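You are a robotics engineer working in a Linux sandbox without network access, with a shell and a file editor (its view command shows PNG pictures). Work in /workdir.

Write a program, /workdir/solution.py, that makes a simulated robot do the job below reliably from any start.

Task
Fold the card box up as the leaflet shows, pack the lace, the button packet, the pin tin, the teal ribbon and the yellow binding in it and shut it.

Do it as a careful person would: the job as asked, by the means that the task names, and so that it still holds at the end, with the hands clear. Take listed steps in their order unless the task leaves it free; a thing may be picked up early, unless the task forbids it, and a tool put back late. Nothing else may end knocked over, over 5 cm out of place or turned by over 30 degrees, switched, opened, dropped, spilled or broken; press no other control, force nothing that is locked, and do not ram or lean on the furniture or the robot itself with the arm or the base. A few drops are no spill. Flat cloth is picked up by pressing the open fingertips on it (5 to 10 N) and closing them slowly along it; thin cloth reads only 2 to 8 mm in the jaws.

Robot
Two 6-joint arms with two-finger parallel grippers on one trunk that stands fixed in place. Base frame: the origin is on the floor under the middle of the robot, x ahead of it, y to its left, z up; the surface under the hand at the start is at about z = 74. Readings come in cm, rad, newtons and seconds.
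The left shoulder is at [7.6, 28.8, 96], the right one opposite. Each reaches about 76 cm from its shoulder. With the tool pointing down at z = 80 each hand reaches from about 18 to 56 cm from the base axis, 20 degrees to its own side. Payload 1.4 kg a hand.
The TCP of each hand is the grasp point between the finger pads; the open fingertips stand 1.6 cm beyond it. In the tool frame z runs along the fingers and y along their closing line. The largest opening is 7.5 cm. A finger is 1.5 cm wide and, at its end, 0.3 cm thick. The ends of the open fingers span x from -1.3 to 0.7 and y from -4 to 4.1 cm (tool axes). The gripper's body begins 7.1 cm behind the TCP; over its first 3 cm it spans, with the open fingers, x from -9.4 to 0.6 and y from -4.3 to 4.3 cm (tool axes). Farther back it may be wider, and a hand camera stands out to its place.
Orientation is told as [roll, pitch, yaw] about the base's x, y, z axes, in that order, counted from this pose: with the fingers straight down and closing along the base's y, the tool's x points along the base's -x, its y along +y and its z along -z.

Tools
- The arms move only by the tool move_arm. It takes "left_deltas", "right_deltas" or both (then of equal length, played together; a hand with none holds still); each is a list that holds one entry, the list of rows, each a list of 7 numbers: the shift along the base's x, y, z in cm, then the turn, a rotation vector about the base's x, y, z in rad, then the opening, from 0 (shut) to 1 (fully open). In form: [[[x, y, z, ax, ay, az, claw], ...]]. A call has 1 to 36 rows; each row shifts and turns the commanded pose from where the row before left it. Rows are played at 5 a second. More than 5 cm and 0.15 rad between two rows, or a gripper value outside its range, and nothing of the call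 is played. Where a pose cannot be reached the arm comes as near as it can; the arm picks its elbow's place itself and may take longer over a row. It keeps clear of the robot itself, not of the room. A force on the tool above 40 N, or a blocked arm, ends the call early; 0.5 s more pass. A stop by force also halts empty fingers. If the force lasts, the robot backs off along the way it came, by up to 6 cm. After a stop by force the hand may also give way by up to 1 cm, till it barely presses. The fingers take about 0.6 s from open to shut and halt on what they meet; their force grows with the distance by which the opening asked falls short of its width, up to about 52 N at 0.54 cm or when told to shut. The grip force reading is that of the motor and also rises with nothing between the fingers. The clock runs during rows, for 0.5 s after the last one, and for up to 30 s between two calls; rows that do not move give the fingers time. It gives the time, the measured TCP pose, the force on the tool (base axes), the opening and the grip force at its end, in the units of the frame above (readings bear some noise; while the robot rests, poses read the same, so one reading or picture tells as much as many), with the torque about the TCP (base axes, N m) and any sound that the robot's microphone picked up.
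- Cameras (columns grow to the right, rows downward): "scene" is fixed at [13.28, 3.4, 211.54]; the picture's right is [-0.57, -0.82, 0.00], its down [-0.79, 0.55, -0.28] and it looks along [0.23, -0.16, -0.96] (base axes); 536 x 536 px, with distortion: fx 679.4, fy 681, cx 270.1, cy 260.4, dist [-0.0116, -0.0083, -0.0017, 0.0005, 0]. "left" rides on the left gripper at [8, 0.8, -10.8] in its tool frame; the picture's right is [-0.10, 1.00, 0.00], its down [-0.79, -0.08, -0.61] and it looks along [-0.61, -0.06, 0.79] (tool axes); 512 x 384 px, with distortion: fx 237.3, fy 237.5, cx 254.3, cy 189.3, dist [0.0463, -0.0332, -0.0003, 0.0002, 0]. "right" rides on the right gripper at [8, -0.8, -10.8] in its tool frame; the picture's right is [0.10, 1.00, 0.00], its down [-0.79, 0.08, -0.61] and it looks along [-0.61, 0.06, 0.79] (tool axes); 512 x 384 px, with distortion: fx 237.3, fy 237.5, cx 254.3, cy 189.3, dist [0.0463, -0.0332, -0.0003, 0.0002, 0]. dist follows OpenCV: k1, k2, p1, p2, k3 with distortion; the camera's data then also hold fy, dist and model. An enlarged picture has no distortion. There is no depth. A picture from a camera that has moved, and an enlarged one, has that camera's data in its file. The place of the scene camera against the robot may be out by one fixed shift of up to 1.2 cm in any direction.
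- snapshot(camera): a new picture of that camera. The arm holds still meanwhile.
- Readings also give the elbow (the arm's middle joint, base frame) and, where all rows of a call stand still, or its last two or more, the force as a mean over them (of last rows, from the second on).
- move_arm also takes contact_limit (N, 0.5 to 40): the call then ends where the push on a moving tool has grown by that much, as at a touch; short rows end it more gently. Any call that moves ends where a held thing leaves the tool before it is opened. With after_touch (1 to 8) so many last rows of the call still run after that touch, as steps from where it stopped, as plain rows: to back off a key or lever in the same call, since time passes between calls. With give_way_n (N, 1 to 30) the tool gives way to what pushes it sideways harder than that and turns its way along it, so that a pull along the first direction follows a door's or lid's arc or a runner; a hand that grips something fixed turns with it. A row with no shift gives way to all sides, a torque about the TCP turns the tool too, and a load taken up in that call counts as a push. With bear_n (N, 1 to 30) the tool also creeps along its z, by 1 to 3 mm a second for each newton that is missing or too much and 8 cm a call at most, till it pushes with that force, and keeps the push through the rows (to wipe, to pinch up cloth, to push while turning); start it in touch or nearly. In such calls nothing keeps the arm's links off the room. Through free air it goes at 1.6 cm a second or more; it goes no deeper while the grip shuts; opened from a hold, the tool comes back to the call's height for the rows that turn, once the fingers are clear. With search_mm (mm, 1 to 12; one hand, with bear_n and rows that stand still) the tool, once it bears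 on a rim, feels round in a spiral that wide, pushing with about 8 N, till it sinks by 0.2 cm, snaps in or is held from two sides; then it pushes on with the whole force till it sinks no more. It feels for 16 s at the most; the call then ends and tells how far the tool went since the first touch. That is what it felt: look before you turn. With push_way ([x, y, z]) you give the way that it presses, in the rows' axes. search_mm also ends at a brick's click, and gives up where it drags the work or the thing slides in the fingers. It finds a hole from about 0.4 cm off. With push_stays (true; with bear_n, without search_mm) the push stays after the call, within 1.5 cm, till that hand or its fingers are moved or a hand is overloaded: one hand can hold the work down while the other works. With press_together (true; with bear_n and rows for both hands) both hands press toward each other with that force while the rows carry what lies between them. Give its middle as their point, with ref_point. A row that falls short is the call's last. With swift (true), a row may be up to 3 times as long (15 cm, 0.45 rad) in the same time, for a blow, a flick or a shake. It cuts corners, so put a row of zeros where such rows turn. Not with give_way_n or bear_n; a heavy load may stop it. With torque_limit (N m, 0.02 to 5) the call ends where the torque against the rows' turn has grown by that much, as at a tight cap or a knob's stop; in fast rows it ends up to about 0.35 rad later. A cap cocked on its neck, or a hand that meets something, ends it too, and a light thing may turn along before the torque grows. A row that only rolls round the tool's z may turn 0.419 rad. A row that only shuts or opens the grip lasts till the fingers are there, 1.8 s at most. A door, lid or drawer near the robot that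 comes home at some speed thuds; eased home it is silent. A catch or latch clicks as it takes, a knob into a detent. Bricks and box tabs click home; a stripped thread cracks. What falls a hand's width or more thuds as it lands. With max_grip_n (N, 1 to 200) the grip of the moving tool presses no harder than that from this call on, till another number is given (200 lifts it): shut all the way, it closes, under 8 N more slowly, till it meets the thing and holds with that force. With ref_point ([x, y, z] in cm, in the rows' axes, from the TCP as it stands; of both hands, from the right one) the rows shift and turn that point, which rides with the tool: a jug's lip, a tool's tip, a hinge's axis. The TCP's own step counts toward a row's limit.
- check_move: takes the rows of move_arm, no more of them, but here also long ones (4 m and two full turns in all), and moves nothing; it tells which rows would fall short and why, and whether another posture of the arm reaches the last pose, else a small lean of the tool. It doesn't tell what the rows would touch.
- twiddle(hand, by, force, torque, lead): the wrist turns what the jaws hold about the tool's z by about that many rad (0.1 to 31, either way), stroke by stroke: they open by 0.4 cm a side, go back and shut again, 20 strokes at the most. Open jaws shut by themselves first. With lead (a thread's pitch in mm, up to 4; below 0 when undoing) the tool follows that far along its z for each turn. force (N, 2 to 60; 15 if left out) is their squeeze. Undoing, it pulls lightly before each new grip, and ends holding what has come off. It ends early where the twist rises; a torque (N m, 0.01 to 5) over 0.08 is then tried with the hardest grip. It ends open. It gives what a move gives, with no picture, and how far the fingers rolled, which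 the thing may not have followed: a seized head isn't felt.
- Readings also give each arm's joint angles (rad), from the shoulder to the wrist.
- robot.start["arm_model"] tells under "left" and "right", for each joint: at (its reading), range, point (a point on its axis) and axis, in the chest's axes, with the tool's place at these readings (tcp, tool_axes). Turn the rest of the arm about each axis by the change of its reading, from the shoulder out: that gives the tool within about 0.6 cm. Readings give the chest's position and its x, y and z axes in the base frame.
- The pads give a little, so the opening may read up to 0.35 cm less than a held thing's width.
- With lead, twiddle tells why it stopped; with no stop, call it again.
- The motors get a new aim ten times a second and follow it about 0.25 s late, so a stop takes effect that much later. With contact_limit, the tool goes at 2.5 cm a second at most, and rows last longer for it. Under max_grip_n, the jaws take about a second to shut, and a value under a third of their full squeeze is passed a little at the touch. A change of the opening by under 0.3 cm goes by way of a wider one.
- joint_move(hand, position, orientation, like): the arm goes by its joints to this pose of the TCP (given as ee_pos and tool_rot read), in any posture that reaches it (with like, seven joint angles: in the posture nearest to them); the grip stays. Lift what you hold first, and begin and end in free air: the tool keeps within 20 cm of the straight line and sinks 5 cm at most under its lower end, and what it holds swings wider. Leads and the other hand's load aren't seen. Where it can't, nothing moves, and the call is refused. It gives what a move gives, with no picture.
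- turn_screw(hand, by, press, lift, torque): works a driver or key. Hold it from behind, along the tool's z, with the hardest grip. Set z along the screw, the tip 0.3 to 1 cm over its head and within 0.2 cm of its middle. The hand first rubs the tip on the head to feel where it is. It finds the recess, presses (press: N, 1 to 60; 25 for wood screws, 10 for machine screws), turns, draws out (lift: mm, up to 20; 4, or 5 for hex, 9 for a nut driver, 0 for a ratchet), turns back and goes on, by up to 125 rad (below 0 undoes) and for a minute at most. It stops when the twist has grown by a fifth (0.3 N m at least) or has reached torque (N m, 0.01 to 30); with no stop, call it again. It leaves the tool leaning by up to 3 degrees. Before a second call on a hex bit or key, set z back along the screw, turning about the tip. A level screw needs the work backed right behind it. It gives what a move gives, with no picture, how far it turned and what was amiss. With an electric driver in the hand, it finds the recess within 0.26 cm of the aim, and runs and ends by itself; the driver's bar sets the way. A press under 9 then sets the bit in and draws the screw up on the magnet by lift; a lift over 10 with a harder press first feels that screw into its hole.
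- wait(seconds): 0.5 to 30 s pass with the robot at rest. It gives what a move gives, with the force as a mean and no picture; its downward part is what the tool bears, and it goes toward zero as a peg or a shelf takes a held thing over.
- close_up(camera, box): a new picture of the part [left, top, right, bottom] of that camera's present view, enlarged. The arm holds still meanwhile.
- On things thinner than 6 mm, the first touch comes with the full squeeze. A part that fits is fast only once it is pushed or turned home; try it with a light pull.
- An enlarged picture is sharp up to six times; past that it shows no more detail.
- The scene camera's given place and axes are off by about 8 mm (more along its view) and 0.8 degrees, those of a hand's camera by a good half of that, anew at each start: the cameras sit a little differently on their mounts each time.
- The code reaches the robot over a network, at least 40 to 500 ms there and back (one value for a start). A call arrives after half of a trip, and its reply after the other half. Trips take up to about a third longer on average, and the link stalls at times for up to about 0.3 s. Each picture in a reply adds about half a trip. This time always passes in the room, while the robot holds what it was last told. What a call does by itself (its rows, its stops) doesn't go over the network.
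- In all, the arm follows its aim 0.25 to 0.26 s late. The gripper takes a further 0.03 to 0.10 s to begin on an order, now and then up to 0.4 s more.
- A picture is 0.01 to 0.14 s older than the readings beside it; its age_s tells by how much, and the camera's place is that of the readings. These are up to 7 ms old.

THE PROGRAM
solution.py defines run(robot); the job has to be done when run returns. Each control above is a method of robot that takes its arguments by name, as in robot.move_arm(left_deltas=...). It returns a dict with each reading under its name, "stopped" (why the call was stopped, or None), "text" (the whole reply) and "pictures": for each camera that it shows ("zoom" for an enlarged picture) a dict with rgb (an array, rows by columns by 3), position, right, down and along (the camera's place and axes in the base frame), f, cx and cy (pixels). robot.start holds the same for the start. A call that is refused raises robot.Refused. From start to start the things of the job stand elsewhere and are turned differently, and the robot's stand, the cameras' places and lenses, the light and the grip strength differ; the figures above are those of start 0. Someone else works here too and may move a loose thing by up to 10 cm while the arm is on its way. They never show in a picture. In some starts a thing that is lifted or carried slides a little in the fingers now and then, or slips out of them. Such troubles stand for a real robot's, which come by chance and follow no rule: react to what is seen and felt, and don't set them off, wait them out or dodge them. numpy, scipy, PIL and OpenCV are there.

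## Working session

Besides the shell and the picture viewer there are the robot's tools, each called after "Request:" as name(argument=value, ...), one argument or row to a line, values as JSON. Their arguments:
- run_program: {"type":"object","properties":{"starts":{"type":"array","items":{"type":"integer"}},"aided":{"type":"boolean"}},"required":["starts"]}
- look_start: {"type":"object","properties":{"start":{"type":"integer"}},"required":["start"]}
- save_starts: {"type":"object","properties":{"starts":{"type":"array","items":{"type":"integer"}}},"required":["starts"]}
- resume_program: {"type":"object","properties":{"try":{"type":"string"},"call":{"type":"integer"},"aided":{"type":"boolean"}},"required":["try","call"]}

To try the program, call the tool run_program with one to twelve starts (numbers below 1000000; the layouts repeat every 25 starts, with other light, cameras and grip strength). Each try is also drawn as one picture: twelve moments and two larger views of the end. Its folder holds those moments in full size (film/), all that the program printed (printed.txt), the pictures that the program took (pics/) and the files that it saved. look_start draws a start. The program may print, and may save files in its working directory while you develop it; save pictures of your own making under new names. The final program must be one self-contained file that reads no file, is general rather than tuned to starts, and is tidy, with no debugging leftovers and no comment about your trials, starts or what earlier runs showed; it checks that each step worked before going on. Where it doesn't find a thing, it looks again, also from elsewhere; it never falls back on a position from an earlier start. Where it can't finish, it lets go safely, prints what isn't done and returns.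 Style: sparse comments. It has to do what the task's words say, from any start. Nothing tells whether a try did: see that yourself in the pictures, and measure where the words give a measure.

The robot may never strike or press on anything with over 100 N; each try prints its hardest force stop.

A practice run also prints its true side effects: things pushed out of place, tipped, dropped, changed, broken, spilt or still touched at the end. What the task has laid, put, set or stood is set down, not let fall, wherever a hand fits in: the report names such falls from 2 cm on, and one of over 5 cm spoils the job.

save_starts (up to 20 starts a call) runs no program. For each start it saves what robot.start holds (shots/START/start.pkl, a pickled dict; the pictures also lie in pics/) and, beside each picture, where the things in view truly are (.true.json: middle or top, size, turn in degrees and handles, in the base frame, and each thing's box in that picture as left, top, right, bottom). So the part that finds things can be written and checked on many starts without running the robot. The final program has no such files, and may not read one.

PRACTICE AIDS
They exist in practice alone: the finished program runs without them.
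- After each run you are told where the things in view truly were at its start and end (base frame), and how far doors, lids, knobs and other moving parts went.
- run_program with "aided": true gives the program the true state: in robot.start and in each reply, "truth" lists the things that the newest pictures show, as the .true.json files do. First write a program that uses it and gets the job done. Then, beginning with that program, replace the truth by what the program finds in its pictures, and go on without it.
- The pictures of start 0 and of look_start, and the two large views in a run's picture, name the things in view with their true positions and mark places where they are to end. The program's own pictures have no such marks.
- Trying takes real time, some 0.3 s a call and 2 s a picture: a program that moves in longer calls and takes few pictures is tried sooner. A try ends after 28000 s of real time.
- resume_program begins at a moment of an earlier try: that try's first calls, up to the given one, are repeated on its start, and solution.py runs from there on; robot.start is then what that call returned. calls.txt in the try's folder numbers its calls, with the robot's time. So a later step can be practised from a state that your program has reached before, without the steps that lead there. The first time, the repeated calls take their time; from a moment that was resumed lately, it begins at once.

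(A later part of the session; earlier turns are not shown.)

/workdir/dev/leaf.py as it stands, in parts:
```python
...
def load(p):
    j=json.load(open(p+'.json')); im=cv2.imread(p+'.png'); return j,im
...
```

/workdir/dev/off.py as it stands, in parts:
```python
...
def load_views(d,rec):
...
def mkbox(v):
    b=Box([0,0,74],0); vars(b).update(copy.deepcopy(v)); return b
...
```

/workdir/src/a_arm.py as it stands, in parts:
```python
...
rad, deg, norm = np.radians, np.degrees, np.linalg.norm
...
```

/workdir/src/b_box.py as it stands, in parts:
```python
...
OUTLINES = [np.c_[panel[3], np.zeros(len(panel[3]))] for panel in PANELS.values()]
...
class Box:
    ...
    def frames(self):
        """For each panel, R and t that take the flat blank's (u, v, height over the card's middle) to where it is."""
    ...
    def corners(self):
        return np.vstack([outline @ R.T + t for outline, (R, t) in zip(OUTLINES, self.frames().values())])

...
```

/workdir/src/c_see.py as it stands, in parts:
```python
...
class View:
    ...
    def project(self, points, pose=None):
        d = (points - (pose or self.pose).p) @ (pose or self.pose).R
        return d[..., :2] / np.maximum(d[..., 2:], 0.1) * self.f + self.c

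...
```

```bash
cd /workdir && cat src/c_see.py; cat dev/off.py
```

```text
CARD_TINT = vec(0.18, 0.365)  # log(R/G), log(G/B), against the table's
PLAN = np.dstack([*np.meshgrid(np.arange(8, 92, 0.5), np.arange(-72, 72, 0.5), indexing='ij'), np.full((168, 288), TABLE)])


def within(low, high):
    return ((PLAN[..., :2] > low) & (PLAN[..., :2] < high)).all(2)


def sample(image, pixels):
    pixels = pixels.astype('f4')
    return cv2.remap(image, pixels[..., 0], pixels[..., 1], cv2.INTER_LINEAR, borderValue=0)


def fill(image, pixels, value=1):
    hull = cv2.convexHull(np.round(np.clip(pixels, -2e4, 2e4) * 16).astype('i4'))
    cv2.fillConvexPoly(image, hull, value, shift=4)
    return image


def solve(residuals, x, rounds):
    """Robust Gauss-Newton steps; gives the solution and its information matrix."""
    for _ in range(rounds):
        r = residuals(x)
        J = np.array([(residuals(x + 1e-4 * e) - r) / 1e-4 for e in np.eye(len(x))])
        weighted = J / (1 + r * r / 4)
        x = x - np.linalg.solve(weighted @ J.T, weighted @ r)
    return x, weighted @ J.T


def climb(score, state, moves, sizes):
    """Pattern search: `state.changed(move times size)` is kept wherever it scores better."""
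    best = score(state)
    for size in sizes:
        for move in moves:
            for sign in (size, -size):
                before = best
                while (value := score(tried := state.changed({k: sign * v for k, v in move.items()}))) > best:
                    best, state = value, tried
                if best > before:
                    break
    return state


class View:
    """An undistorted picture, its camera's pose, and maps of what its pixels show."""

    def __init__(self, picture, pose, rig):
        self.pose, self.f, self.c = pose, vec(picture['f'], picture.get('fy', picture['f'])), vec(picture['cx'], picture['cy'])
        K, dist = np.array([[self.f[0], 0, self.c[0]], [0, self.f[1], self.c[1]], [0, 0, 1]]), vec(*picture.get('dist', np.zeros(5)))
        self.rgb = cv2.GaussianBlur(cv2.undistort(picture['rgb'].astype('f4'), K, dist), (0, 0), 0.6) + 6
        self.free = (cv2.undistort(np.ones(self.rgb.shape[:2], 'f4'), K, dist) > 0.99).astype('u1')
        for arm in rig.arms:
            for shape in arm.shapes(pose.p):
                if ((shape - pose.p) @ pose.R[:, 2]).min() > 1:
                    fill(self.free, self.project(shape), 0)
        self.free = cv2.erode(self.free, np.ones((7, 7)), borderValue=0).astype('f4')
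        self.tint = -np.diff(np.log(self.rgb), axis=2)

    def table_colour(self):
        top = self.plan(np.dstack([self.tint, self.rgb[..., 1], self.free]))[within((33, -55), (59, 55))]
        return np.median(top[(top[:, 3] > 0.99) & (top[:, :2].sum(1) < 0.27) & (np.abs(top[:, 2] - 130) < 60), :3], 0)

    def balance(self, table):
        self.tint -= table[:2].astype('f4')
        self.light = self.rgb[..., 1] / table[2]
        warmth = self.tint @ (CARD_TINT / (CARD_TINT @ CARD_TINT))
        other = (norm(self.tint - warmth[..., None] * CARD_TINT, axis=2) > 0.25) | (warmth > 2.4)
        self.card = (np.clip((warmth - 0.62) / 0.25, -1, 1) * ~other * self.free).astype('f4')
        self.white = self.free * (self.light > 1.3) * (norm(self.tint, axis=2) < 0.27)
        self.table = ((norm(self.tint, axis=2) < 0.07) & (np.abs(self.light - 1) < 0.42)).astype('f4')

    def colour(self, name):
        """Where the pixels have this item's colour."""
        (a, b), light = np.moveaxis(self.tint, 2, 0), self.light
        return self.free * {'lace': (light < 0.66) & (np.hypot(a, b) < 0.25) & (a + b > 0.02), 'button packet': (a < -0.17) & (b < -0.2), 'pin tin': a > 0.65,
                            'teal ribbon': (a < -0.4) & (b > -0.15), 'yellow binding': (b > 0.95) & (a < 0.45)}[name]

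    def scale(self, point):
        return self.f[0] / max(5.0, (point - self.pose.p) @ self.pose.R[:, 2])

    def cover(self, image, shapes):
        """The sum of the image over these convex shapes, and their area, in square cm."""
        mask, area = np.zeros(image.shape, 'u1'), self.scale(shapes[0].mean(0)) ** 2
        for shape in shapes:
            fill(mask, self.project(shape))
        count = cv2.countNonZero(mask)
        return cv2.mean(image, mask)[0] * count / area, count / area

    def prepare(self, box):
        """Marks the thin dark lines that the card's cut edges make."""
        scale = self.scale(box.origin)
        dark = cv2.morphologyEx(np.log(self.light), cv2.MORPH_BLACKHAT, cv2.getStructuringElement(cv2.MORPH_ELLIPSE, (int(0.4 * scale) * 2 + 3,) * 2))
        self.dark = (np.minimum(cv2.GaussianBlur(dark, (0, 0), 0.12 * scale) / 0.35, 1) - 0.45).astype('f4') * self.free

    def match(self, R, t):
        """How well panels that stand so explain the picture: by their outline, and by the cut edges in sight."""
        slabs = [SLABS[k] @ R[k].T + t[k] for k in range(len(R))]
        P, N = (np.einsum('nij,nj->ni', R[EDGE_PANEL], a) for a in (EDGE_POINT, EDGE_NORMAL))
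        P += t[EDGE_PANEL]
        eye, ends = (self.pose.p - t)[:, None] @ R, (P - t[:, None]) @ R
        hit = eye + (ends - eye) * (eye[..., 2:] / (eye[..., 2:] - ends[..., 2:]))
        hidden = ((eye[..., 2] * ends[..., 2] < 0) & (np.abs(ends[..., 2]) > 0.1) &
                  (hit[..., :2] > BOUNDS[:, :1, :2]).all(2) & (hit[..., :2] < BOUNDS[:, 1:, :2]).all(2)).any(0)
        facing = np.clip(2 * ((self.pose.p - P) * N).sum(1) / norm(self.pose.p - P, axis=1) - 0.3, 0, 1)
        return self.cover(self.card, slabs)[0] + 0.5 * (facing * ~hidden) @ sample(self.dark, self.project(P)[None])[0]

    def project(self, points, pose=None):
        d = (points - (pose or self.pose).p) @ (pose or self.pose).R
        return d[..., :2] / np.maximum(d[..., 2:], 0.1) * self.f + self.c

    def plan(self, image, height=0.0):
        return sample(image, self.project(PLAN + height * Z))

    def outline_fit(self, box):
        """The camera's pose that lays the flat blank's outline on the picture's, a pivot, and the pose's covariance about it."""
        N = EDGE_NORMAL[EDGE_OPEN] @ box.R.T
        P = EDGE_POINT[EDGE_OPEN] @ box.R.T + box.origin
        P[:, 2] += np.where(((self.pose.p - P) * N).sum(1) > 0, 0.2, THICK)
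        pivot = P[np.argsort(norm(P - self.pose.p, axis=1))[:150]].mean(0)
        warm, x = self.rgb[..., 0] - self.rgb[..., 2], np.zeros(6)

        def camera(x):
            return Pose(pivot + x[:3] + rot(x[3:]) @ (self.pose.p - pivot), rot(x[3:]) @ self.pose.R)
        for reach, noise in ((30, 10), (24, 6), (16, 4), (10, 2.5), (6, 1.5), (4, 1), (4, 0.7)):
            pixels, beside = self.project(P, camera(x)), self.project(P + 0.05 * np.cross(N, Z), camera(x))
            n = (beside - pixels)[:, ::-1] * (-1, 1)
            n *= (np.sign(((self.project(P + 0.05 * N, camera(x)) - pixels) * n).sum(1)) / (norm(n, axis=1) + 1e-9))[:, None]
            s = np.arange(-reach - 3, reach + 3.1, 0.5)
            card, tone = (sample(image, pixels[:, None] + s[:, None] * n[:, None]) for image in (self.card, warm))
            drop, s = np.maximum(0, tone[:, 4:-8] - tone[:, 8:-4]) / np.maximum(tone[:, :-12], 15), s[6:-6]
            merit = drop * np.maximum(0, card[:, :-12]) * np.maximum(0, -card[:, 12:]) * np.exp(-(s / reach) ** 2 / 2)
            weight = drop ** 2 * (np.abs(s - s[merit.argmax(1), None]) < 1.6) + 1e-9
            seen, ok = sample(self.free, pixels[None])[0] > 0.99, merit.max(1) > 0.12
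            target = pixels + (weight @ s / weight.sum(1))[:, None] * n

            def misses(x):
                return ((self.project(P[ok], camera(x)) - target[ok]) * n[ok]).sum(1)
            x, information = solve(lambda x: np.r_[misses(x) / noise, x / np.repeat((1, 0.05), 3)], x, 2)
        if (np.abs(misses(x)) < 1.5).sum() > max(50, 0.6 * seen.sum()):
            return camera(x), pivot, 25 * np.linalg.inv(information) + np.diag(np.repeat((0.1, 0.004), 3) ** 2)


def search(views, box, yaws):
    """The box at the place and turn, anywhere on the table, where its shape covers most card."""
    plans, best = [view.plan(view.card, THICK) for view in views], (-np.inf, box)
    for yaw in yaws:
        turned, total = Box(box.origin, yaw, box.angle), 0
        for view, plan in zip(views, plans):
            shape = np.zeros((161, 161), 'f4')
            for outline, (R, t) in zip(OUTLINES, turned.frames().values()):
                rays = outline @ R.T + t - view.pose.p
                fill(shape, 80 + 2 * (view.pose.p + rays * (TABLE + THICK - view.pose.p[2]) / rays[:, 2:] - box.origin)[:, 1::-1])
            total = total + cv2.filter2D(plan, -1, shape, borderType=cv2.BORDER_CONSTANT)
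        total = np.where(within((22, -38), (66, 30)), total, -np.inf)
        if total.max() > best[0]:
            best = total.max(), Box(PLAN.reshape(-1, 3)[total.argmax()], yaw, box.angle)
    return best[1]


def fit_box(views, guess, loose=(), fixed=()):
    """The box's place and angles that explain the views best; the loose panels may stand at any angle."""
    def score(box):
        R, t = map(np.array, zip(*box.frames().values()))
        doubt = sum(min(4, ((box.angle[name] - a) / (40 if name in loose else 10)) ** 2) for name, a in guess.angle.items())
        sunk = max(0, TABLE - (BOUNDS @ R[:, 2, :, None] + t[:, 2, None, None]).min())
        return sum(view.match(R, t) for view in views) - 0.3 * doubt - 30 * sunk
    for view in views:
        view.prepare(guess)
    placing = [{'x': 0.1}, {'y': 0.1}, {'yaw': 0.3}, {'yaw': 0.3, 'x': 0.05}]
    loose = [name for name in loose if name not in fixed]
    bending = [{name: 1.5} for name, a in guess.angle.items() if (abs(a) > 3 or name in loose) and name not in fixed]
    bending += [{'back': 1.5, 'lid': -1.9}] * ({'back': 1.5} in bending)
    box = guess
    for sizes in ((6, 2), (3, 1, 0.5)):
        for name in loose:
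            box = max([box] + [box.changed({name: a - box.angle[name]}) for a in range(-20, 185 if name == 'inner' else 130, 6)], key=score)
        box = climb(score, box, placing + bending, sizes)
    return box


def misfit(views, box):
    """The share of the box's outline, in the worst view, that has no card inside it or has card outside it."""
    worst = 0
    for view in views:
        mask = np.zeros(view.card.shape, 'u1')
        for slab, (R, t) in zip(SLABS, box.frames().values()):
            fill(mask, view.project(slab @ R.T + t))
        depth = (cv2.distanceTransform(mask, cv2.DIST_L2, 3) - cv2.distanceTransform(1 - mask, cv2.DIST_L2, 3)) / view.scale(box.origin)
        band = (np.abs(np.abs(depth) - 1.0) < 0.4) & (view.free > 0)
        worst = max(worst, (np.sign(depth) * view.card < -0.5)[band].sum() / max(band.sum(), 40 * view.scale(box.origin) ** 2))
    return worst


def find_table_edge(views):
    """The x of the table's near edge."""
    table, known = 0, 1e-3
    for view in views:
        weight = view.plan(view.free * (view.card < 0.5)) * within((0, -48), (99, 48))
        table, known = table + (view.plan(view.table) * weight).sum(1), known + weight.sum(1)
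    step = np.convolve(table / known, np.repeat((1, -1), 4), 'same')
    return PLAN[np.argmax(step * (PLAN[:, 0, 0] > 12) * (PLAN[:, 0, 0] < 42)), 0, 0]


class Item:
    SIZES = {'lace': (7.4, 5.0), 'button packet': (5.5, 4.0), 'pin tin': (4.8, 4.8), 'teal ribbon': (5.0, 5.0), 'yellow binding': (5.0, 5.0)}
    HEIGHT = 1.8

    def __init__(self, name, p, yaw=0.0):
        self.name, self.p, self.yaw, self.size = name, vec(*p[:2], TABLE), yaw, self.SIZES[name]
        self.round = self.size[0] == self.size[1]

    def changed(self, steps):
        return Item(self.name, self.p + (steps.get('x', 0), steps.get('y', 0), 0), self.yaw + steps.get('yaw', 0))

    def points(self, size=None, heights=(0, HEIGHT)):
        rim = heading(np.arange(0, 360, 22.5)[:, None]) if self.round else vec((1, 1, 0), (1, -1, 0), (-1, -1, 0), (-1, 1, 0))
        rim = self.p + (rim * (*(size or self.size), 0) / 2) @ turn(Z, self.yaw).T
        return np.vstack([rim + z * Z for z in heights])

    def match(self, view, colour):
        """How well the item explains the picture; the lace is wound round the middle of a white card."""
        if self.name != 'lace':
            return view.cover(2 * np.maximum(colour, view.white) - view.free, [self.points()])[0]
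        wound, card, white = self.points((5.3, 4.9), (0.1, 1.7)), self.points((7.4, 4.6), [0.9]), 4 * view.white - 1.5 * view.free
        return view.cover(2 * colour - view.free - white, [wound])[0] + view.cover(white, [wound, card])[0]

    def distance(self, points):
        """How far these points stay from the item."""
        p = np.abs((points - self.p - self.HEIGHT / 2 * Z) @ turn(Z, self.yaw))
        flat = norm(p[:, :2], axis=1) - self.size[0] / 2 if self.round else norm(np.maximum(0, p[:, :2] - vec(*self.size) / 2), axis=1)
        return np.hypot(np.maximum(0, flat), np.maximum(0, p[:, 2] - self.HEIGHT / 2)).min()


def find_item(views, name, where):
    """The item, if the views show it within the part `where` of the plan."""
    def share(images, size):
        return (sum(cv2.blur(view.plan(image, 1.6), (size, size)) for view, image in zip(views, images)) /
                np.maximum(0.9, sum(cv2.blur(view.plan(view.free, 1.6), (size, size)) for view in views)))
    colours = [view.colour(name) for view in views]
    merit = share(colours, 7) - 1.5 * np.maximum(0, share(colours, 29) - 0.2)
    if name == 'lace':
        merit *= share([view.white for view in views], 19) > 0.015
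    merit *= where * (share([view.free * np.maximum(view.table, view.card) for view in views], 29) > 0.3)
    if merit.max() < 0.33:
        return None
    item = Item(name, PLAN.reshape(-1, 3)[merit.argmax()])

    def score(item):
        return sum(map(item.match, views, colours))
    item = climb(score, item, [{'x': 0.1}, {'y': 0.1}], (5,))
    item = max((item.changed({'yaw': yaw}) for yaw in range(0, 1 if item.round else 180, 12)), key=score)
    return climb(score, item, [{'x': 0.1}, {'y': 0.1}] + [{'yaw': 2}] * (not item.round), (3, 1, 0.5))


class Eyes:
    """Takes pictures, and learns from the flat blank how the cameras sit and what the joints' readings are off by."""

    def __init__(self, rig):
        self.rig, self.colour, self.overview = rig, {}, rig.robot.start['pictures']['scene']
        self.mounts = dict.fromkeys(('scene', 'left', 'right'), np.zeros(6))
        self.sightings, self.touches, self.places = [], [], []

    def camera(self, name, picture, q):
        p, R = vec(*picture['position']), Rotation.from_matrix(np.c_[picture['right'], picture['down'], picture['along']]).as_matrix()
        if name != 'scene':
            arm = getattr(self.rig, name)
            read, true = arm.posed(q, 0), arm.posed(q + arm.error, 0)
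            p, R = true.at((p - read.p) @ read.R), true.R @ read.R.T @ R
        return Pose(p + R @ self.mounts[name][:3], R @ rot(self.mounts[name][3:]))

    def develop(self, name, picture):
        source = name, {k: v for k, v in picture.items() if k != 'rgb'}, None if name == 'scene' else getattr(self.rig, name).q
        view = View(picture, self.camera(*source), self.rig)
        if name not in self.colour:
            self.colour[name] = view.table_colour()
        view.balance(self.colour[name])
        view.source = source
        return view

    def view(self, name):
        return self.develop(name, self.rig.note(self.rig.robot.snapshot(camera=name))['pictures'][name])

    def zoom(self, points):
        """The scene camera's picture of these points, enlarged."""
        whole = self.develop('scene', self.overview)
        pixels, size = whole.project(points), vec(*whole.free.shape[::-1])
        half = np.clip(0.56 * np.ptp(pixels, axis=0).max() + 8, 45, size.min() / 2)
        middle = np.clip((pixels.min(0) + pixels.max(0)) / 2, half, size - half)
        reply = self.rig.robot.close_up(camera='scene', box=[int(a) for a in (*(middle - half), *(middle + half))])
        return self.develop('scene', self.rig.note(reply)['pictures']['zoom'])

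    def sight(self, view, box):
        """Notes where the view's camera stands against the blank, which lies about as `box` says."""
        fit = view.outline_fit(box) or view.outline_fit(box := search([view], box, box.yaw + np.arange(-12, 13, 3)))
        if fit:
            pose, pivot, covariance = fit
            whiten = np.linalg.inv(np.linalg.cholesky(covariance)) @ np.kron(np.eye(2), box.R)
            self.sightings.append((view.source, len(self.places) - 1, box.R.T @ pose.R, box.local(pivot), (pivot - pose.p) @ pose.R, whiten))
            self.adjust()
        return bool(fit)

    def adjust(self):
        def take(x):
            self.rig.left.error, self.rig.right.error, *mounts = x[:30].reshape(5, 6)
            self.mounts, self.places = dict(zip(self.mounts, mounts)), [Box(p[:2], p[2]) for p in x[30:].reshape(-1, 3)]

        def residuals(x):
            take(x)
            out = [x[:30] / spread, [(arm.posed(q + arm.error, 0).at(point)[2] - TABLE - THICK) / 0.1 for arm, q, point in self.touches]]
            for source, place, R, pivot, seen_at, whiten in self.sightings:
                pose, box = self.camera(*source), self.places[place]
                out.append(whiten @ np.r_[box.local(pose.at(seen_at)) - pivot, rotvec(box.R.T @ pose.R @ R.T)])
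            return np.concatenate([*out, (x - start)[30:] / 10])
        spread = np.r_[[0.03, 0.03, 0.03, 0.06, 0.06, 0.06] * 2, np.repeat((2, 0.03, 0.6, 0.012, 0.6, 0.012), 3)]
        start = np.r_[self.rig.left.error, self.rig.right.error, np.ravel([*self.mounts.values()]),
                      np.ravel([(*box.origin[:2], box.yaw) for box in self.places])]
        take(solve(residuals, start, 4)[0])
import glob,pickle,time
for f in sorted(glob.glob('/workdir/src/*.py')): exec(open(f).read())
def log(*a): print(*a)
class Fake:
    def __init__(s,n=14): s.start=pickle.load(open('/workdir/shots/%d/start.pkl'%n,'rb'))
def offline(run=None,base=0,n=14):
    rig=Rig(Fake(n)); box=None
    if run:
        S=pickle.load(open(glob.glob('/workdir/runs/%s*/state%d.pkl'%(run,base))[0],'rb'))
        box=Box([0,0,74],0); vars(box).update(S['true'])
    return rig,box
import json,os
_sums={}
def load_views(d,rec):
    if d not in _sums:
        _sums[d]={}
        for p in glob.glob(d+'/pics/*.png'):
            rgb=cv2.imread(p)[...,::-1]; _sums[d][int(rgb[::7,::7].sum())]=p
    out=[]
    class R: arms=[]
    for v in rec['views']:
        p=_sums[d][v['sum']]; rgb=cv2.imread(p)[...,::-1].copy()
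        view=View(dict(v['source'][1],rgb=rgb),Pose(**v['pose']),R)
        view.free=np.unpackbits(v['free'])[:view.free.size].reshape(view.free.shape).astype('f4')
        view.balance(v['colour']); view.source=v['source']; view.path=p; out.append(view)
    return out
def mkbox(v):
    b=Box([0,0,74],0); vars(b).update(copy.deepcopy(v)); return b
def draw(view,box,colour=(255,255,0),img=None):
    img=np.clip(view.rgb*(0.6+0.4*view.free[...,None]),0,255).astype('u1')[...,::-1].copy() if img is None else img
    for o,(R,t) in zip(OUTLINES,box.frames().values()):
        cv2.polylines(img,[np.round(view.project(o@R.T+t)*16).astype('i4')],True,colour,1,cv2.LINE_AA,4)
    return img
def restore(run,call):
    d=glob.glob('/workdir/runs/%s*'%run)[0]; S=pickle.load(open('%s/state%d.pkl'%(d,call),'rb'))
    robot=Fake(int(d.split('start')[-1])%25 if int(d.split('start')[-1])%25<20 else 0); robot.start.update(S['reply']); robot.start['arm_model']=S['model']
    place=Workplace(robot); rig=place.rig
    for a,(s,e) in zip(rig.arms,S['arms']): a.sent=Pose(**s); a.error=e
    vars(place.box).update(S['box']); place.items={k:Item(k,*v) for k,v in S['items'].items()}
    place.edge,place.tabs,place.eyes.mounts,place.eyes.colour=S['edge'],S['tabs'],S['mounts'],S['colour']
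    rig.safe=max(TABLE+8,place.box.corners()[:,2].max()+2.5)
    return place
```

```bash
cd /workdir && grep -h "look[0-9]* mis" runs/08[4-7]_*/log.txt | awk '{ $1=""; print }' | sed 's/off \[[^]]*\]//' | awk 'NF>3' | cut -c1-80 | paste -sd'|' | fold -w 220; ls runs/087_start14 runs/087_start19 | head -30
```

```text
 mis 0.00  0.2 nW+5| mis 0.02  -0.6 nF+109| mis 0.00  -0.3 nF+5| mis 0.01  -0.3 nF+7 fF+17| mis 0.04  0.6 nF+7| mis 0.04  0.6 nF+8| mis 0.04  0.1 nB-8 F+8 T+29| mis 0.03  0.4 nB-7 F+11 T-14 I+43| mis 0.00  0.3 nF+7 T+8 I
-6| mis 0.00  0.4 nF-14 fF-5 nB-5 F+6 T-84 I+80| mis 0.01  0.7 fF-5 nB-6 T+5| mis 0.00  0.1 nW+8 T-17| mis 0.03  0.0 nF-13 T-6 I-9 L-6| mis 0.00  0.0 T-5| mis 0.00  -0.4 nW+5| mis 0.00  -0.2 nW+5 nF+5| mis 0.00  -0.5 T+5
| mis 0.00  -0.4 T+5| mis 0.01  -0.5 T+6| mis 0.00  -0.8 T+6 fl+5| mis 0.01  -0.1 F-7 T+20 L-9 fw+6 fl+6| mis 0.01  -0.1 T+6 fl+6| mis 0.01  -0.1 T+6 L-15 nw+6 fw+5 fl+9| mis 0.01  -0.4 T+7 fl+14| mis 0.01  -0.6 T+7 L-12
 fw+6| mis 0.01  -0.4 T+7 fl+12| mis 0.00  -0.4 T+7 L-9 fw+6| mis 0.00  -0.3 T+7 fl+12| mis 0.00  -0.3 T+7 L-7| mis 0.00  -0.5 nF+13 T+7 L+7| mis 0.00  0.0 nF+11 T+16 nw+5| mis 0.00  -0.1 nF+12 fl+13| mis 0.10  -1.3 nW-3
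7| mis 0.00  0.3 nW+5| mis 0.06  -1.8 L+13| mis 0.03  -1.9 L+11| mis 0.08  -1.2 L+5| mis 0.04  -1.5 L+11| mis 0.05  -1.8 L+11| mis 0.03  -0.3 fl+7| mis 0.00  -1.1 B+10 L-13 fw+6| mis 0.00  -0.8 B+8 L-9 fw+5| mis 0.00  0.
2 nw+5| mis 0.00  -0.3 nB+8| mis 0.02  -1.4 L+6 fl-18| mis 0.00  -1.1 nB+18 fB+8 fw-5| mis 0.03  -2.0 nB-5| mis 0.03  -2.2 nB-9| mis 0.03  -2.0 fF+64| mis 0.02  -1.8 nF-5| mis 0.04  -1.9 nW+5 nB-6| mis 0.04  -1.9 nW+5 nw
+5 fl+5| mis 0.03  -1.8 fl+5| mis 0.04  -1.8 nB-86 nw+5| mis 0.03  -1.9 nw+5| mis 0.04  -1.9 L-9 nw+6| mis 0.01  -2.1 nw+5| mis 0.03  -2.4 L+8| mis 0.03  -2.4 nB+5 L+10| mis 0.01  -2.5 L+8| mis 0.03  -2.5 nB+5 L+7| mis 0
.01  -2.1 fB+7 nw+9 fl+35| mis 0.01  0.6 fB+7| mis 0.00  0.7 nW+6
runs/087_start14:
calls.txt
film
film.png
log.txt
look1.pkl
look10.pkl
look11.pkl
look12.pkl
look13.pkl
look14.pkl
look15.pkl
look16.pkl
look17.pkl
look18.pkl
look19.pkl
look2.pkl
look20.pkl
look21.pkl
look22.pkl
look23.pkl
look24.pkl
look25.pkl
look26.pkl
look27.pkl
look28.pkl
look29.pkl
look3.pkl
look30.pkl
look31.pkl
```

View /workdir/runs/087_start19/film.png

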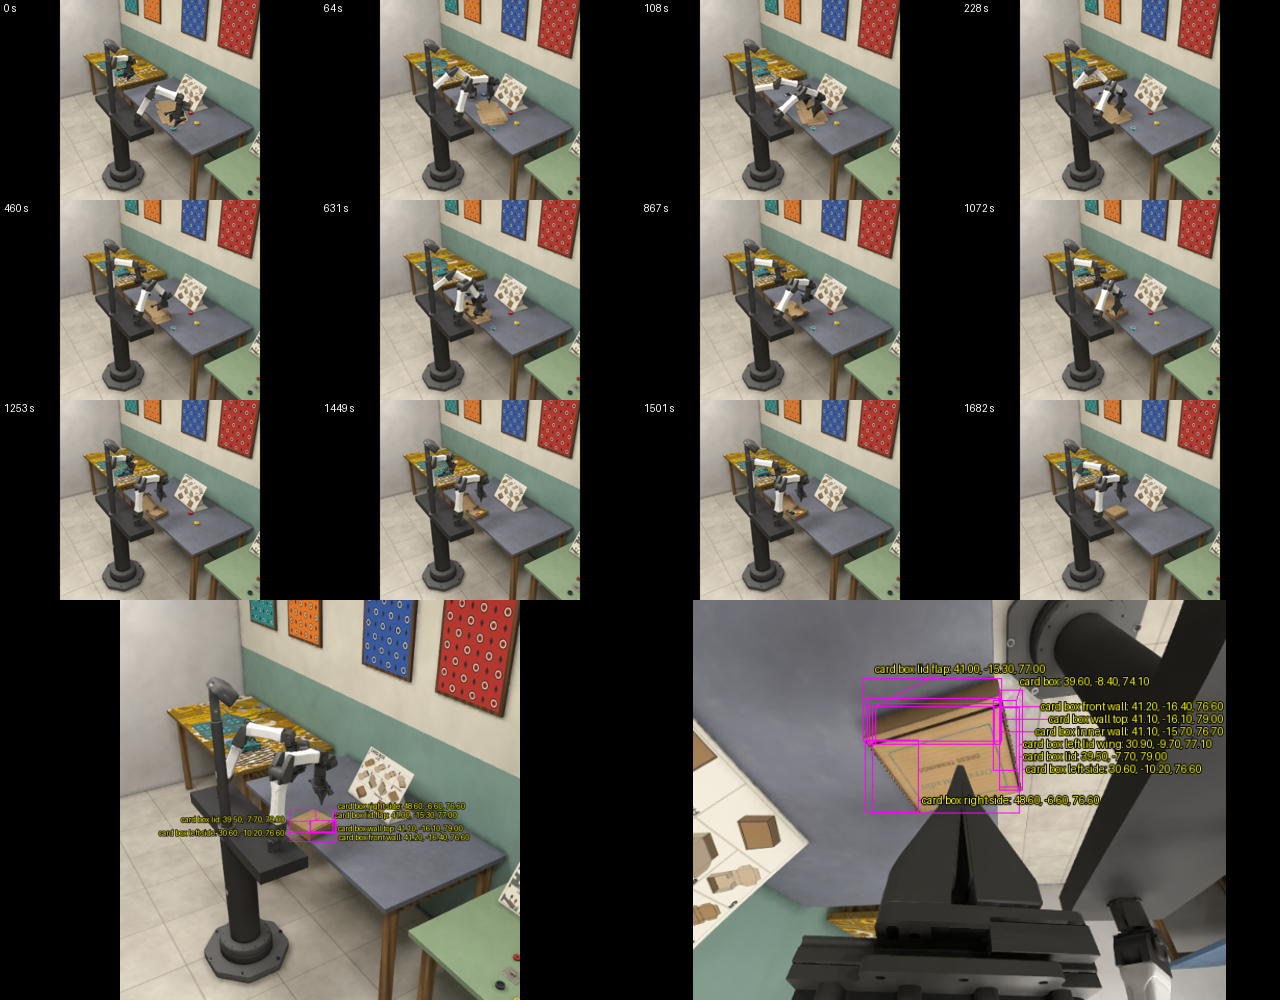

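```bash
cd /workdir && for s in 14 19; do grep -E "^==|look" runs/087_start$s/log.txt | sed -E 's/\| call [0-9]+ t[0-9]+ cpu[0-9]+//' | cut -c1-150 | awk '/look/{l=$0;next}{print l" "$0}' | sed -E 's/ +/ /g; s/nW8[0-9]\?? fW8[0-9]\?? nF9[0-9]\?? fF9[0-9]\??//' | tail -21; done
```

```text
 look6 mis 0.01 off [-0.15 -0.9 ] -1.0 == drag 3 (38.2 -7.1 1) nW88? fW82? nF-34 fF-11? nB-34? fB45 nw1 fw1
 look7 mis 0.00 off [-0.1 -0.9] -1.1 == fold_ear far back ear (38.2 -7.1 1) nW88? fW73? nF-34 fF-11? nB-34? fB82? nw1 fw1
 look8 mis 0.00 off [-0.15 -0.9 ] -1.1 == fold_ear near back ear (38.2 -7.1 1) nW86? fW73? nF-34 fF-11? nB87? fB82? nw1 fw1
 look9 mis 0.00 off [-0.15 -0.85] -1.1 == fold_ear near front ear (38.2 -7.1 1) nW76? fW73? nF83 fF-11? nB87? fB82? nw1 fw1
 look10 mis 0.00 off [-0.15 -0.85] -1.1 == fold_ear far front ear (38.2 -7.1 1) nW76? fW71? nF83 fF82 nB86? fB82? nw1 fw1
 look11 mis 0.00 off [-0.15 -0.85] 0.0 == raise_front front (38.3 -7.1 0) nW85? fW71? nF83 fF82 nB86? fB82? F45 I3 nw1 fw1
 look12 mis 0.00 off [-0.15 -0.95] -1.0 == stand_wall near wall (38.3 -7.1 1) nW88? fW71? nF85 fF82 nB86? fB82? F41 I2 nw1 fw1
 look13 mis 0.00 off [-0.15 -0.95] -1.0 == stand_wall far wall (38.3 -7.1 1) nW88? fW85? nF85 fF82 nB86? fB82? F41 I2 nw1 fw1
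 look14 mis 0.00 off [-0.12 -0.8 ] -0.4 == lock_front front (38.8 -7.4 3) nW90? fW89? nF90 fF90 nB86? fB82? F90 I179 nw1
 look15 mis 0.00 off [-0.12 -0.75] -0.6 == drag 11 (39.1 -8.2 12) nW90 fW89? nF90 fF90 nB86? fB82? F90 I179 nw1
 look16 mis 0.02 off [-0.07 -1.35] -0.6 == raise_back back (39.1 -8.1 12) nW90? fW89? nF90 fF90 nB86? fB84? F90 I179 B4? L4 nw1
 look19 mis 0.08 off [-0.02 -1.45] -1.2 L+5 == fold_wing near wing (39.1 -7.8 12) nW90? fW89? nF90 fF90 nB87? fB84? F90 I179 B35? L2 nw86
 look22 mis 0.07 off [ 0. -1.45] -1.0 == fold_wing far wing (39.0 -7.6 12) nW90? fW89? nF90 fF90 nB86? fB84? F90 I179 B34? L-2 nw86 fw84 fl-3
 look23 mis 0.03 off [ 0.1 -1.3] -0.3 fl+7 == fold_flap flap (39.0 -7.6 11) nW90? fW89? nF90 fF90 nB86? fB83? F90 I179 B33? nw86 fw84 fl54
 look24 mis 0.00 off [-0.1 -0.85] -1.1 B+10 L-13 fw+6 == pack teal ribbon (39.1 -8.1 13) nW90 fW89? nF90? fF90? nB86? fB83? F90 I179 B32 nw86 fw84 fl54
 look26 mis 0.01 off [-0.15 -0.7 ] -0.8 == pack pin tin (39.2 -8.2 13) nW90 fW89? nF90? fF90 nB86? fB83? F90 I179 B32 nw86 fw84 fl54
 look27 mis 0.00 off [-0.15 -0.9 ] -0.8 == pack yellow binding (39.2 -8.2 13) nW90 fW89? nF90? fF90 nB86? fB83? F90 I179 B32 nw86 fw84 fl54
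 look28 mis 0.00 off [-0.05 -0.7 ] 0.2 nw+5 == pack yellow binding (39.2 -8.4 12) nW90 fW89? nF90? fF90? nB86? fB83? F90 I179 B32 nw86 fw84 fl54
 look29 mis 0.00 off [-0.2 -0.5] -0.3 nB+8 == pack lace (39.1 -7.8 11) nW90 fW89? nF90? fF90? nB84 fB83? F90 I179 B30? nw86 fw84 fl54
 look30 mis 0.02 off [-0.15 -0.6 ] -1.4 L+6 fl-18 == pack button packet (39.2 -7.5 13) nW90 fW89? nF90? fF90? nB84 fB83? F90 I179 B30? nw86 fw84 fl54
 look31 mis 0.00 off [-0.07 -0.9 ] -1.1 nB+18 fB+8 fw-5 == shut lid (38.9 -6.6 12) nW90? fW89? nF90 fF90? nB89 fB90 F90 I179 B87 L92 nw88? fw88 fl87
 look6 mis 0.03 off [-1.25 -0.7 ] -2.0 nB-5 == fold_ear near back ear (39.7 -7.7 -3) nW83 fW71? nF-22 fF-11 nB87 fB83? fw1?
 look7 mis 0.03 off [-1.25 -0.65] -2.2 nB-9 == fold_ear near front ear (39.7 -7.7 -3) nW76 fW71? nF87 fF-11 nB87 fB83? fw1?
 look8 mis 0.03 off [-1.35 -0.65] -2.0 fF+64 == fold_ear far front ear (39.8 -7.8 -3) nW76 fW75? nF87 fF88 nB87 fB83? fw1?
 look9 mis 0.02 off [-1.1 -0.55] -1.8 nF-5 == raise_front front (40.0 -7.8 -4) nW87 fW75? nF87 fF88 nB87 fB83? F47 I3 fw1?
 look10 mis 0.04 off [-1.25 -0.7 ] -2.0 == drag 7 (39.1 -7.7 2) nW87 fW75? nF87 fF87 nB87 fB83? F47 I3 fw1?
 look11 mis 0.04 off [-1.25 -0.8 ] -1.9 nW+5 nB-6 == stand_wall far wall (39.0 -7.8 1) nW87 fW85? nF87 fF88 nB86 fB83? F46 I3 fw1?
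 look12 mis 0.05 off [-1.27 -0.55] -2.0 == lock_front front (39.2 -8.0 2)  nB86 fB83? F90 I179 fw1?
 look13 mis 0.04 off [-1.35 -0.7 ] -2.0 == drag 9 (40.2 -8.4 13)  nB86? fB83? F90 I179 fw1?
 look14 mis 0.05 off [-1.3 0.1] -1.9 == raise_back back (40.0 -8.7 12)  nB86? fB84? F90 I179 B90? L5 fl-1
 look15 mis 0.04 off [-1.2 -0.55] -1.9 nW+5 nw+5 fl+5 == fold_wing near wing (39.9 -8.7 12)  nB87? fB84? F90 I179 B37? L5 nw85 fl-5
 look16 mis 0.03 off [-1.3 -0.8] -1.8 fl+5 == fold_wing far wing (39.9 -8.7 12)  nB87? fB84? F90 I179 B37? L-2 nw85 fw85 fl-5
 look17 mis 0.04 off [-1.2 -0.8] -1.8 == fold_flap flap (39.8 -8.7 12)  nB87? fB83? F90 I179 B32? nw85 fw85 fl56
 look18 mis 0.04 off [-1.33 -0.8 ] -1.8 nB-86 nw+5 == pack teal ribbon (39.8 -8.8 12)  nB87 fB83? F90 I179 B32? nw85 fw85 fl56
 look19 mis 0.04 off [-1.35 -0.85] -1.9 == pack pin tin (39.8 -8.8 12)  nB87 fB83? F90 I179 B32? nw85 fw85 fl56
 look20 mis 0.03 off [-1.38 -0.75] -1.9 nw+5 == pack pin tin (39.8 -8.8 12)  nB87? fB83? F90 I179 B32? nw85 fw85 fl56
 look22 mis 0.01 off [-1.38 -0.65] -2.1 nw+5 == pack yellow binding (39.8 -9.0 12)  nB87? fB83? F90 I179 B32? nw85 fw85 fl56
 look23 mis 0.02 off [-1.38 -0.7 ] -2.1 == pack lace (39.8 -9.0 12)  nB86 fB83? F90 I179 B32? nw85 fw85 fl56
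 look24 mis 0.03 off [-1.28 -0.6 ] -2.4 L+8 == pack lace (39.7 -8.9 12)  nB84 fB83? F90 I179 B32? nw85 fw85 fl56
 look26 mis 0.01 off [-1.33 -0.6 ] -2.5 L+8 == pack button packet (39.7 -8.9 12)  nB84? fB83? F90 I179 B32? nw85 fw85 fl56
 look27 mis 0.03 off [-1.33 -0.6 ] -2.5 nB+5 L+7 == pack button packet (39.7 -8.9 12)  nB84 fB83? F90 I179 B32? nw85 fw85 fl56
 look28 mis 0.01 off [-1.23 -0.7 ] -2.1 fB+7 nw+9 fl+35 == shut lid (39.6 -8.4 11)  nB90 fB90 F90 I179 B87 L92 nw88 fw88? fl87
```

```bash
cd /workdir && cat > dev/vl.py <<'E'
import sys; sys.path.insert(0,'dev')
from off import *
def tiles(spec):
    d,k=spec.split(':'); d=glob.glob('runs/%s'%d)[0]; rec=pickle.load(open('%s/look%s.pkl'%(d,k),'rb')); views=load_views(d,rec)
    box=mkbox(rec['box']); t=mkbox(rec['true']); t.origin=box.origin; t.yaw=box.yaw; out=[]
    for v in views:
        px=v.project(np.vstack([box.corners(),t.corners()])); lo=np.maximum(0,px.min(0)-15).astype(int); hi=(px.max(0)+15).astype(int)
        s=420/max(hi-lo); img=np.clip(v.rgb*(0.6+0.4*v.free[...,None]),0,255).astype('u1')[...,::-1]
        img=cv2.warpAffine(img,np.float32([[s,0,-lo[0]*s],[0,s,-lo[1]*s]]),(420,420),flags=cv2.INTER_CUBIC)
        for b,c in ((t,(0,255,0)),(box,(255,255,0))):
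            for (n,(R,tt)),o in zip(b.frames().items(),OUTLINES):
                if b is box or norm(tt-box.frames()[n][1])>0.5:
                    cv2.polylines(img,[np.round((v.project(o@R.T+tt)-lo)*s*16).astype('i4')],True,c,1,cv2.LINE_AA,4)
        out.append(img)
    return np.hstack(out)
cv2.imwrite('/tmp/a.png',np.vstack([tiles(s) for s in sys.argv[1:]]))
E
grep -l "nF+109" runs/08*/log.txt; grep -h "nF+109" runs/08*/log.txt; python3 dev/vl.py 087_start19:8 087_start14:24 087_start19:27
```

```text
runs/084_start0/log.txt
   look8 mis 0.02 off [ 0.17 -0.06] -0.6 nF+109
```

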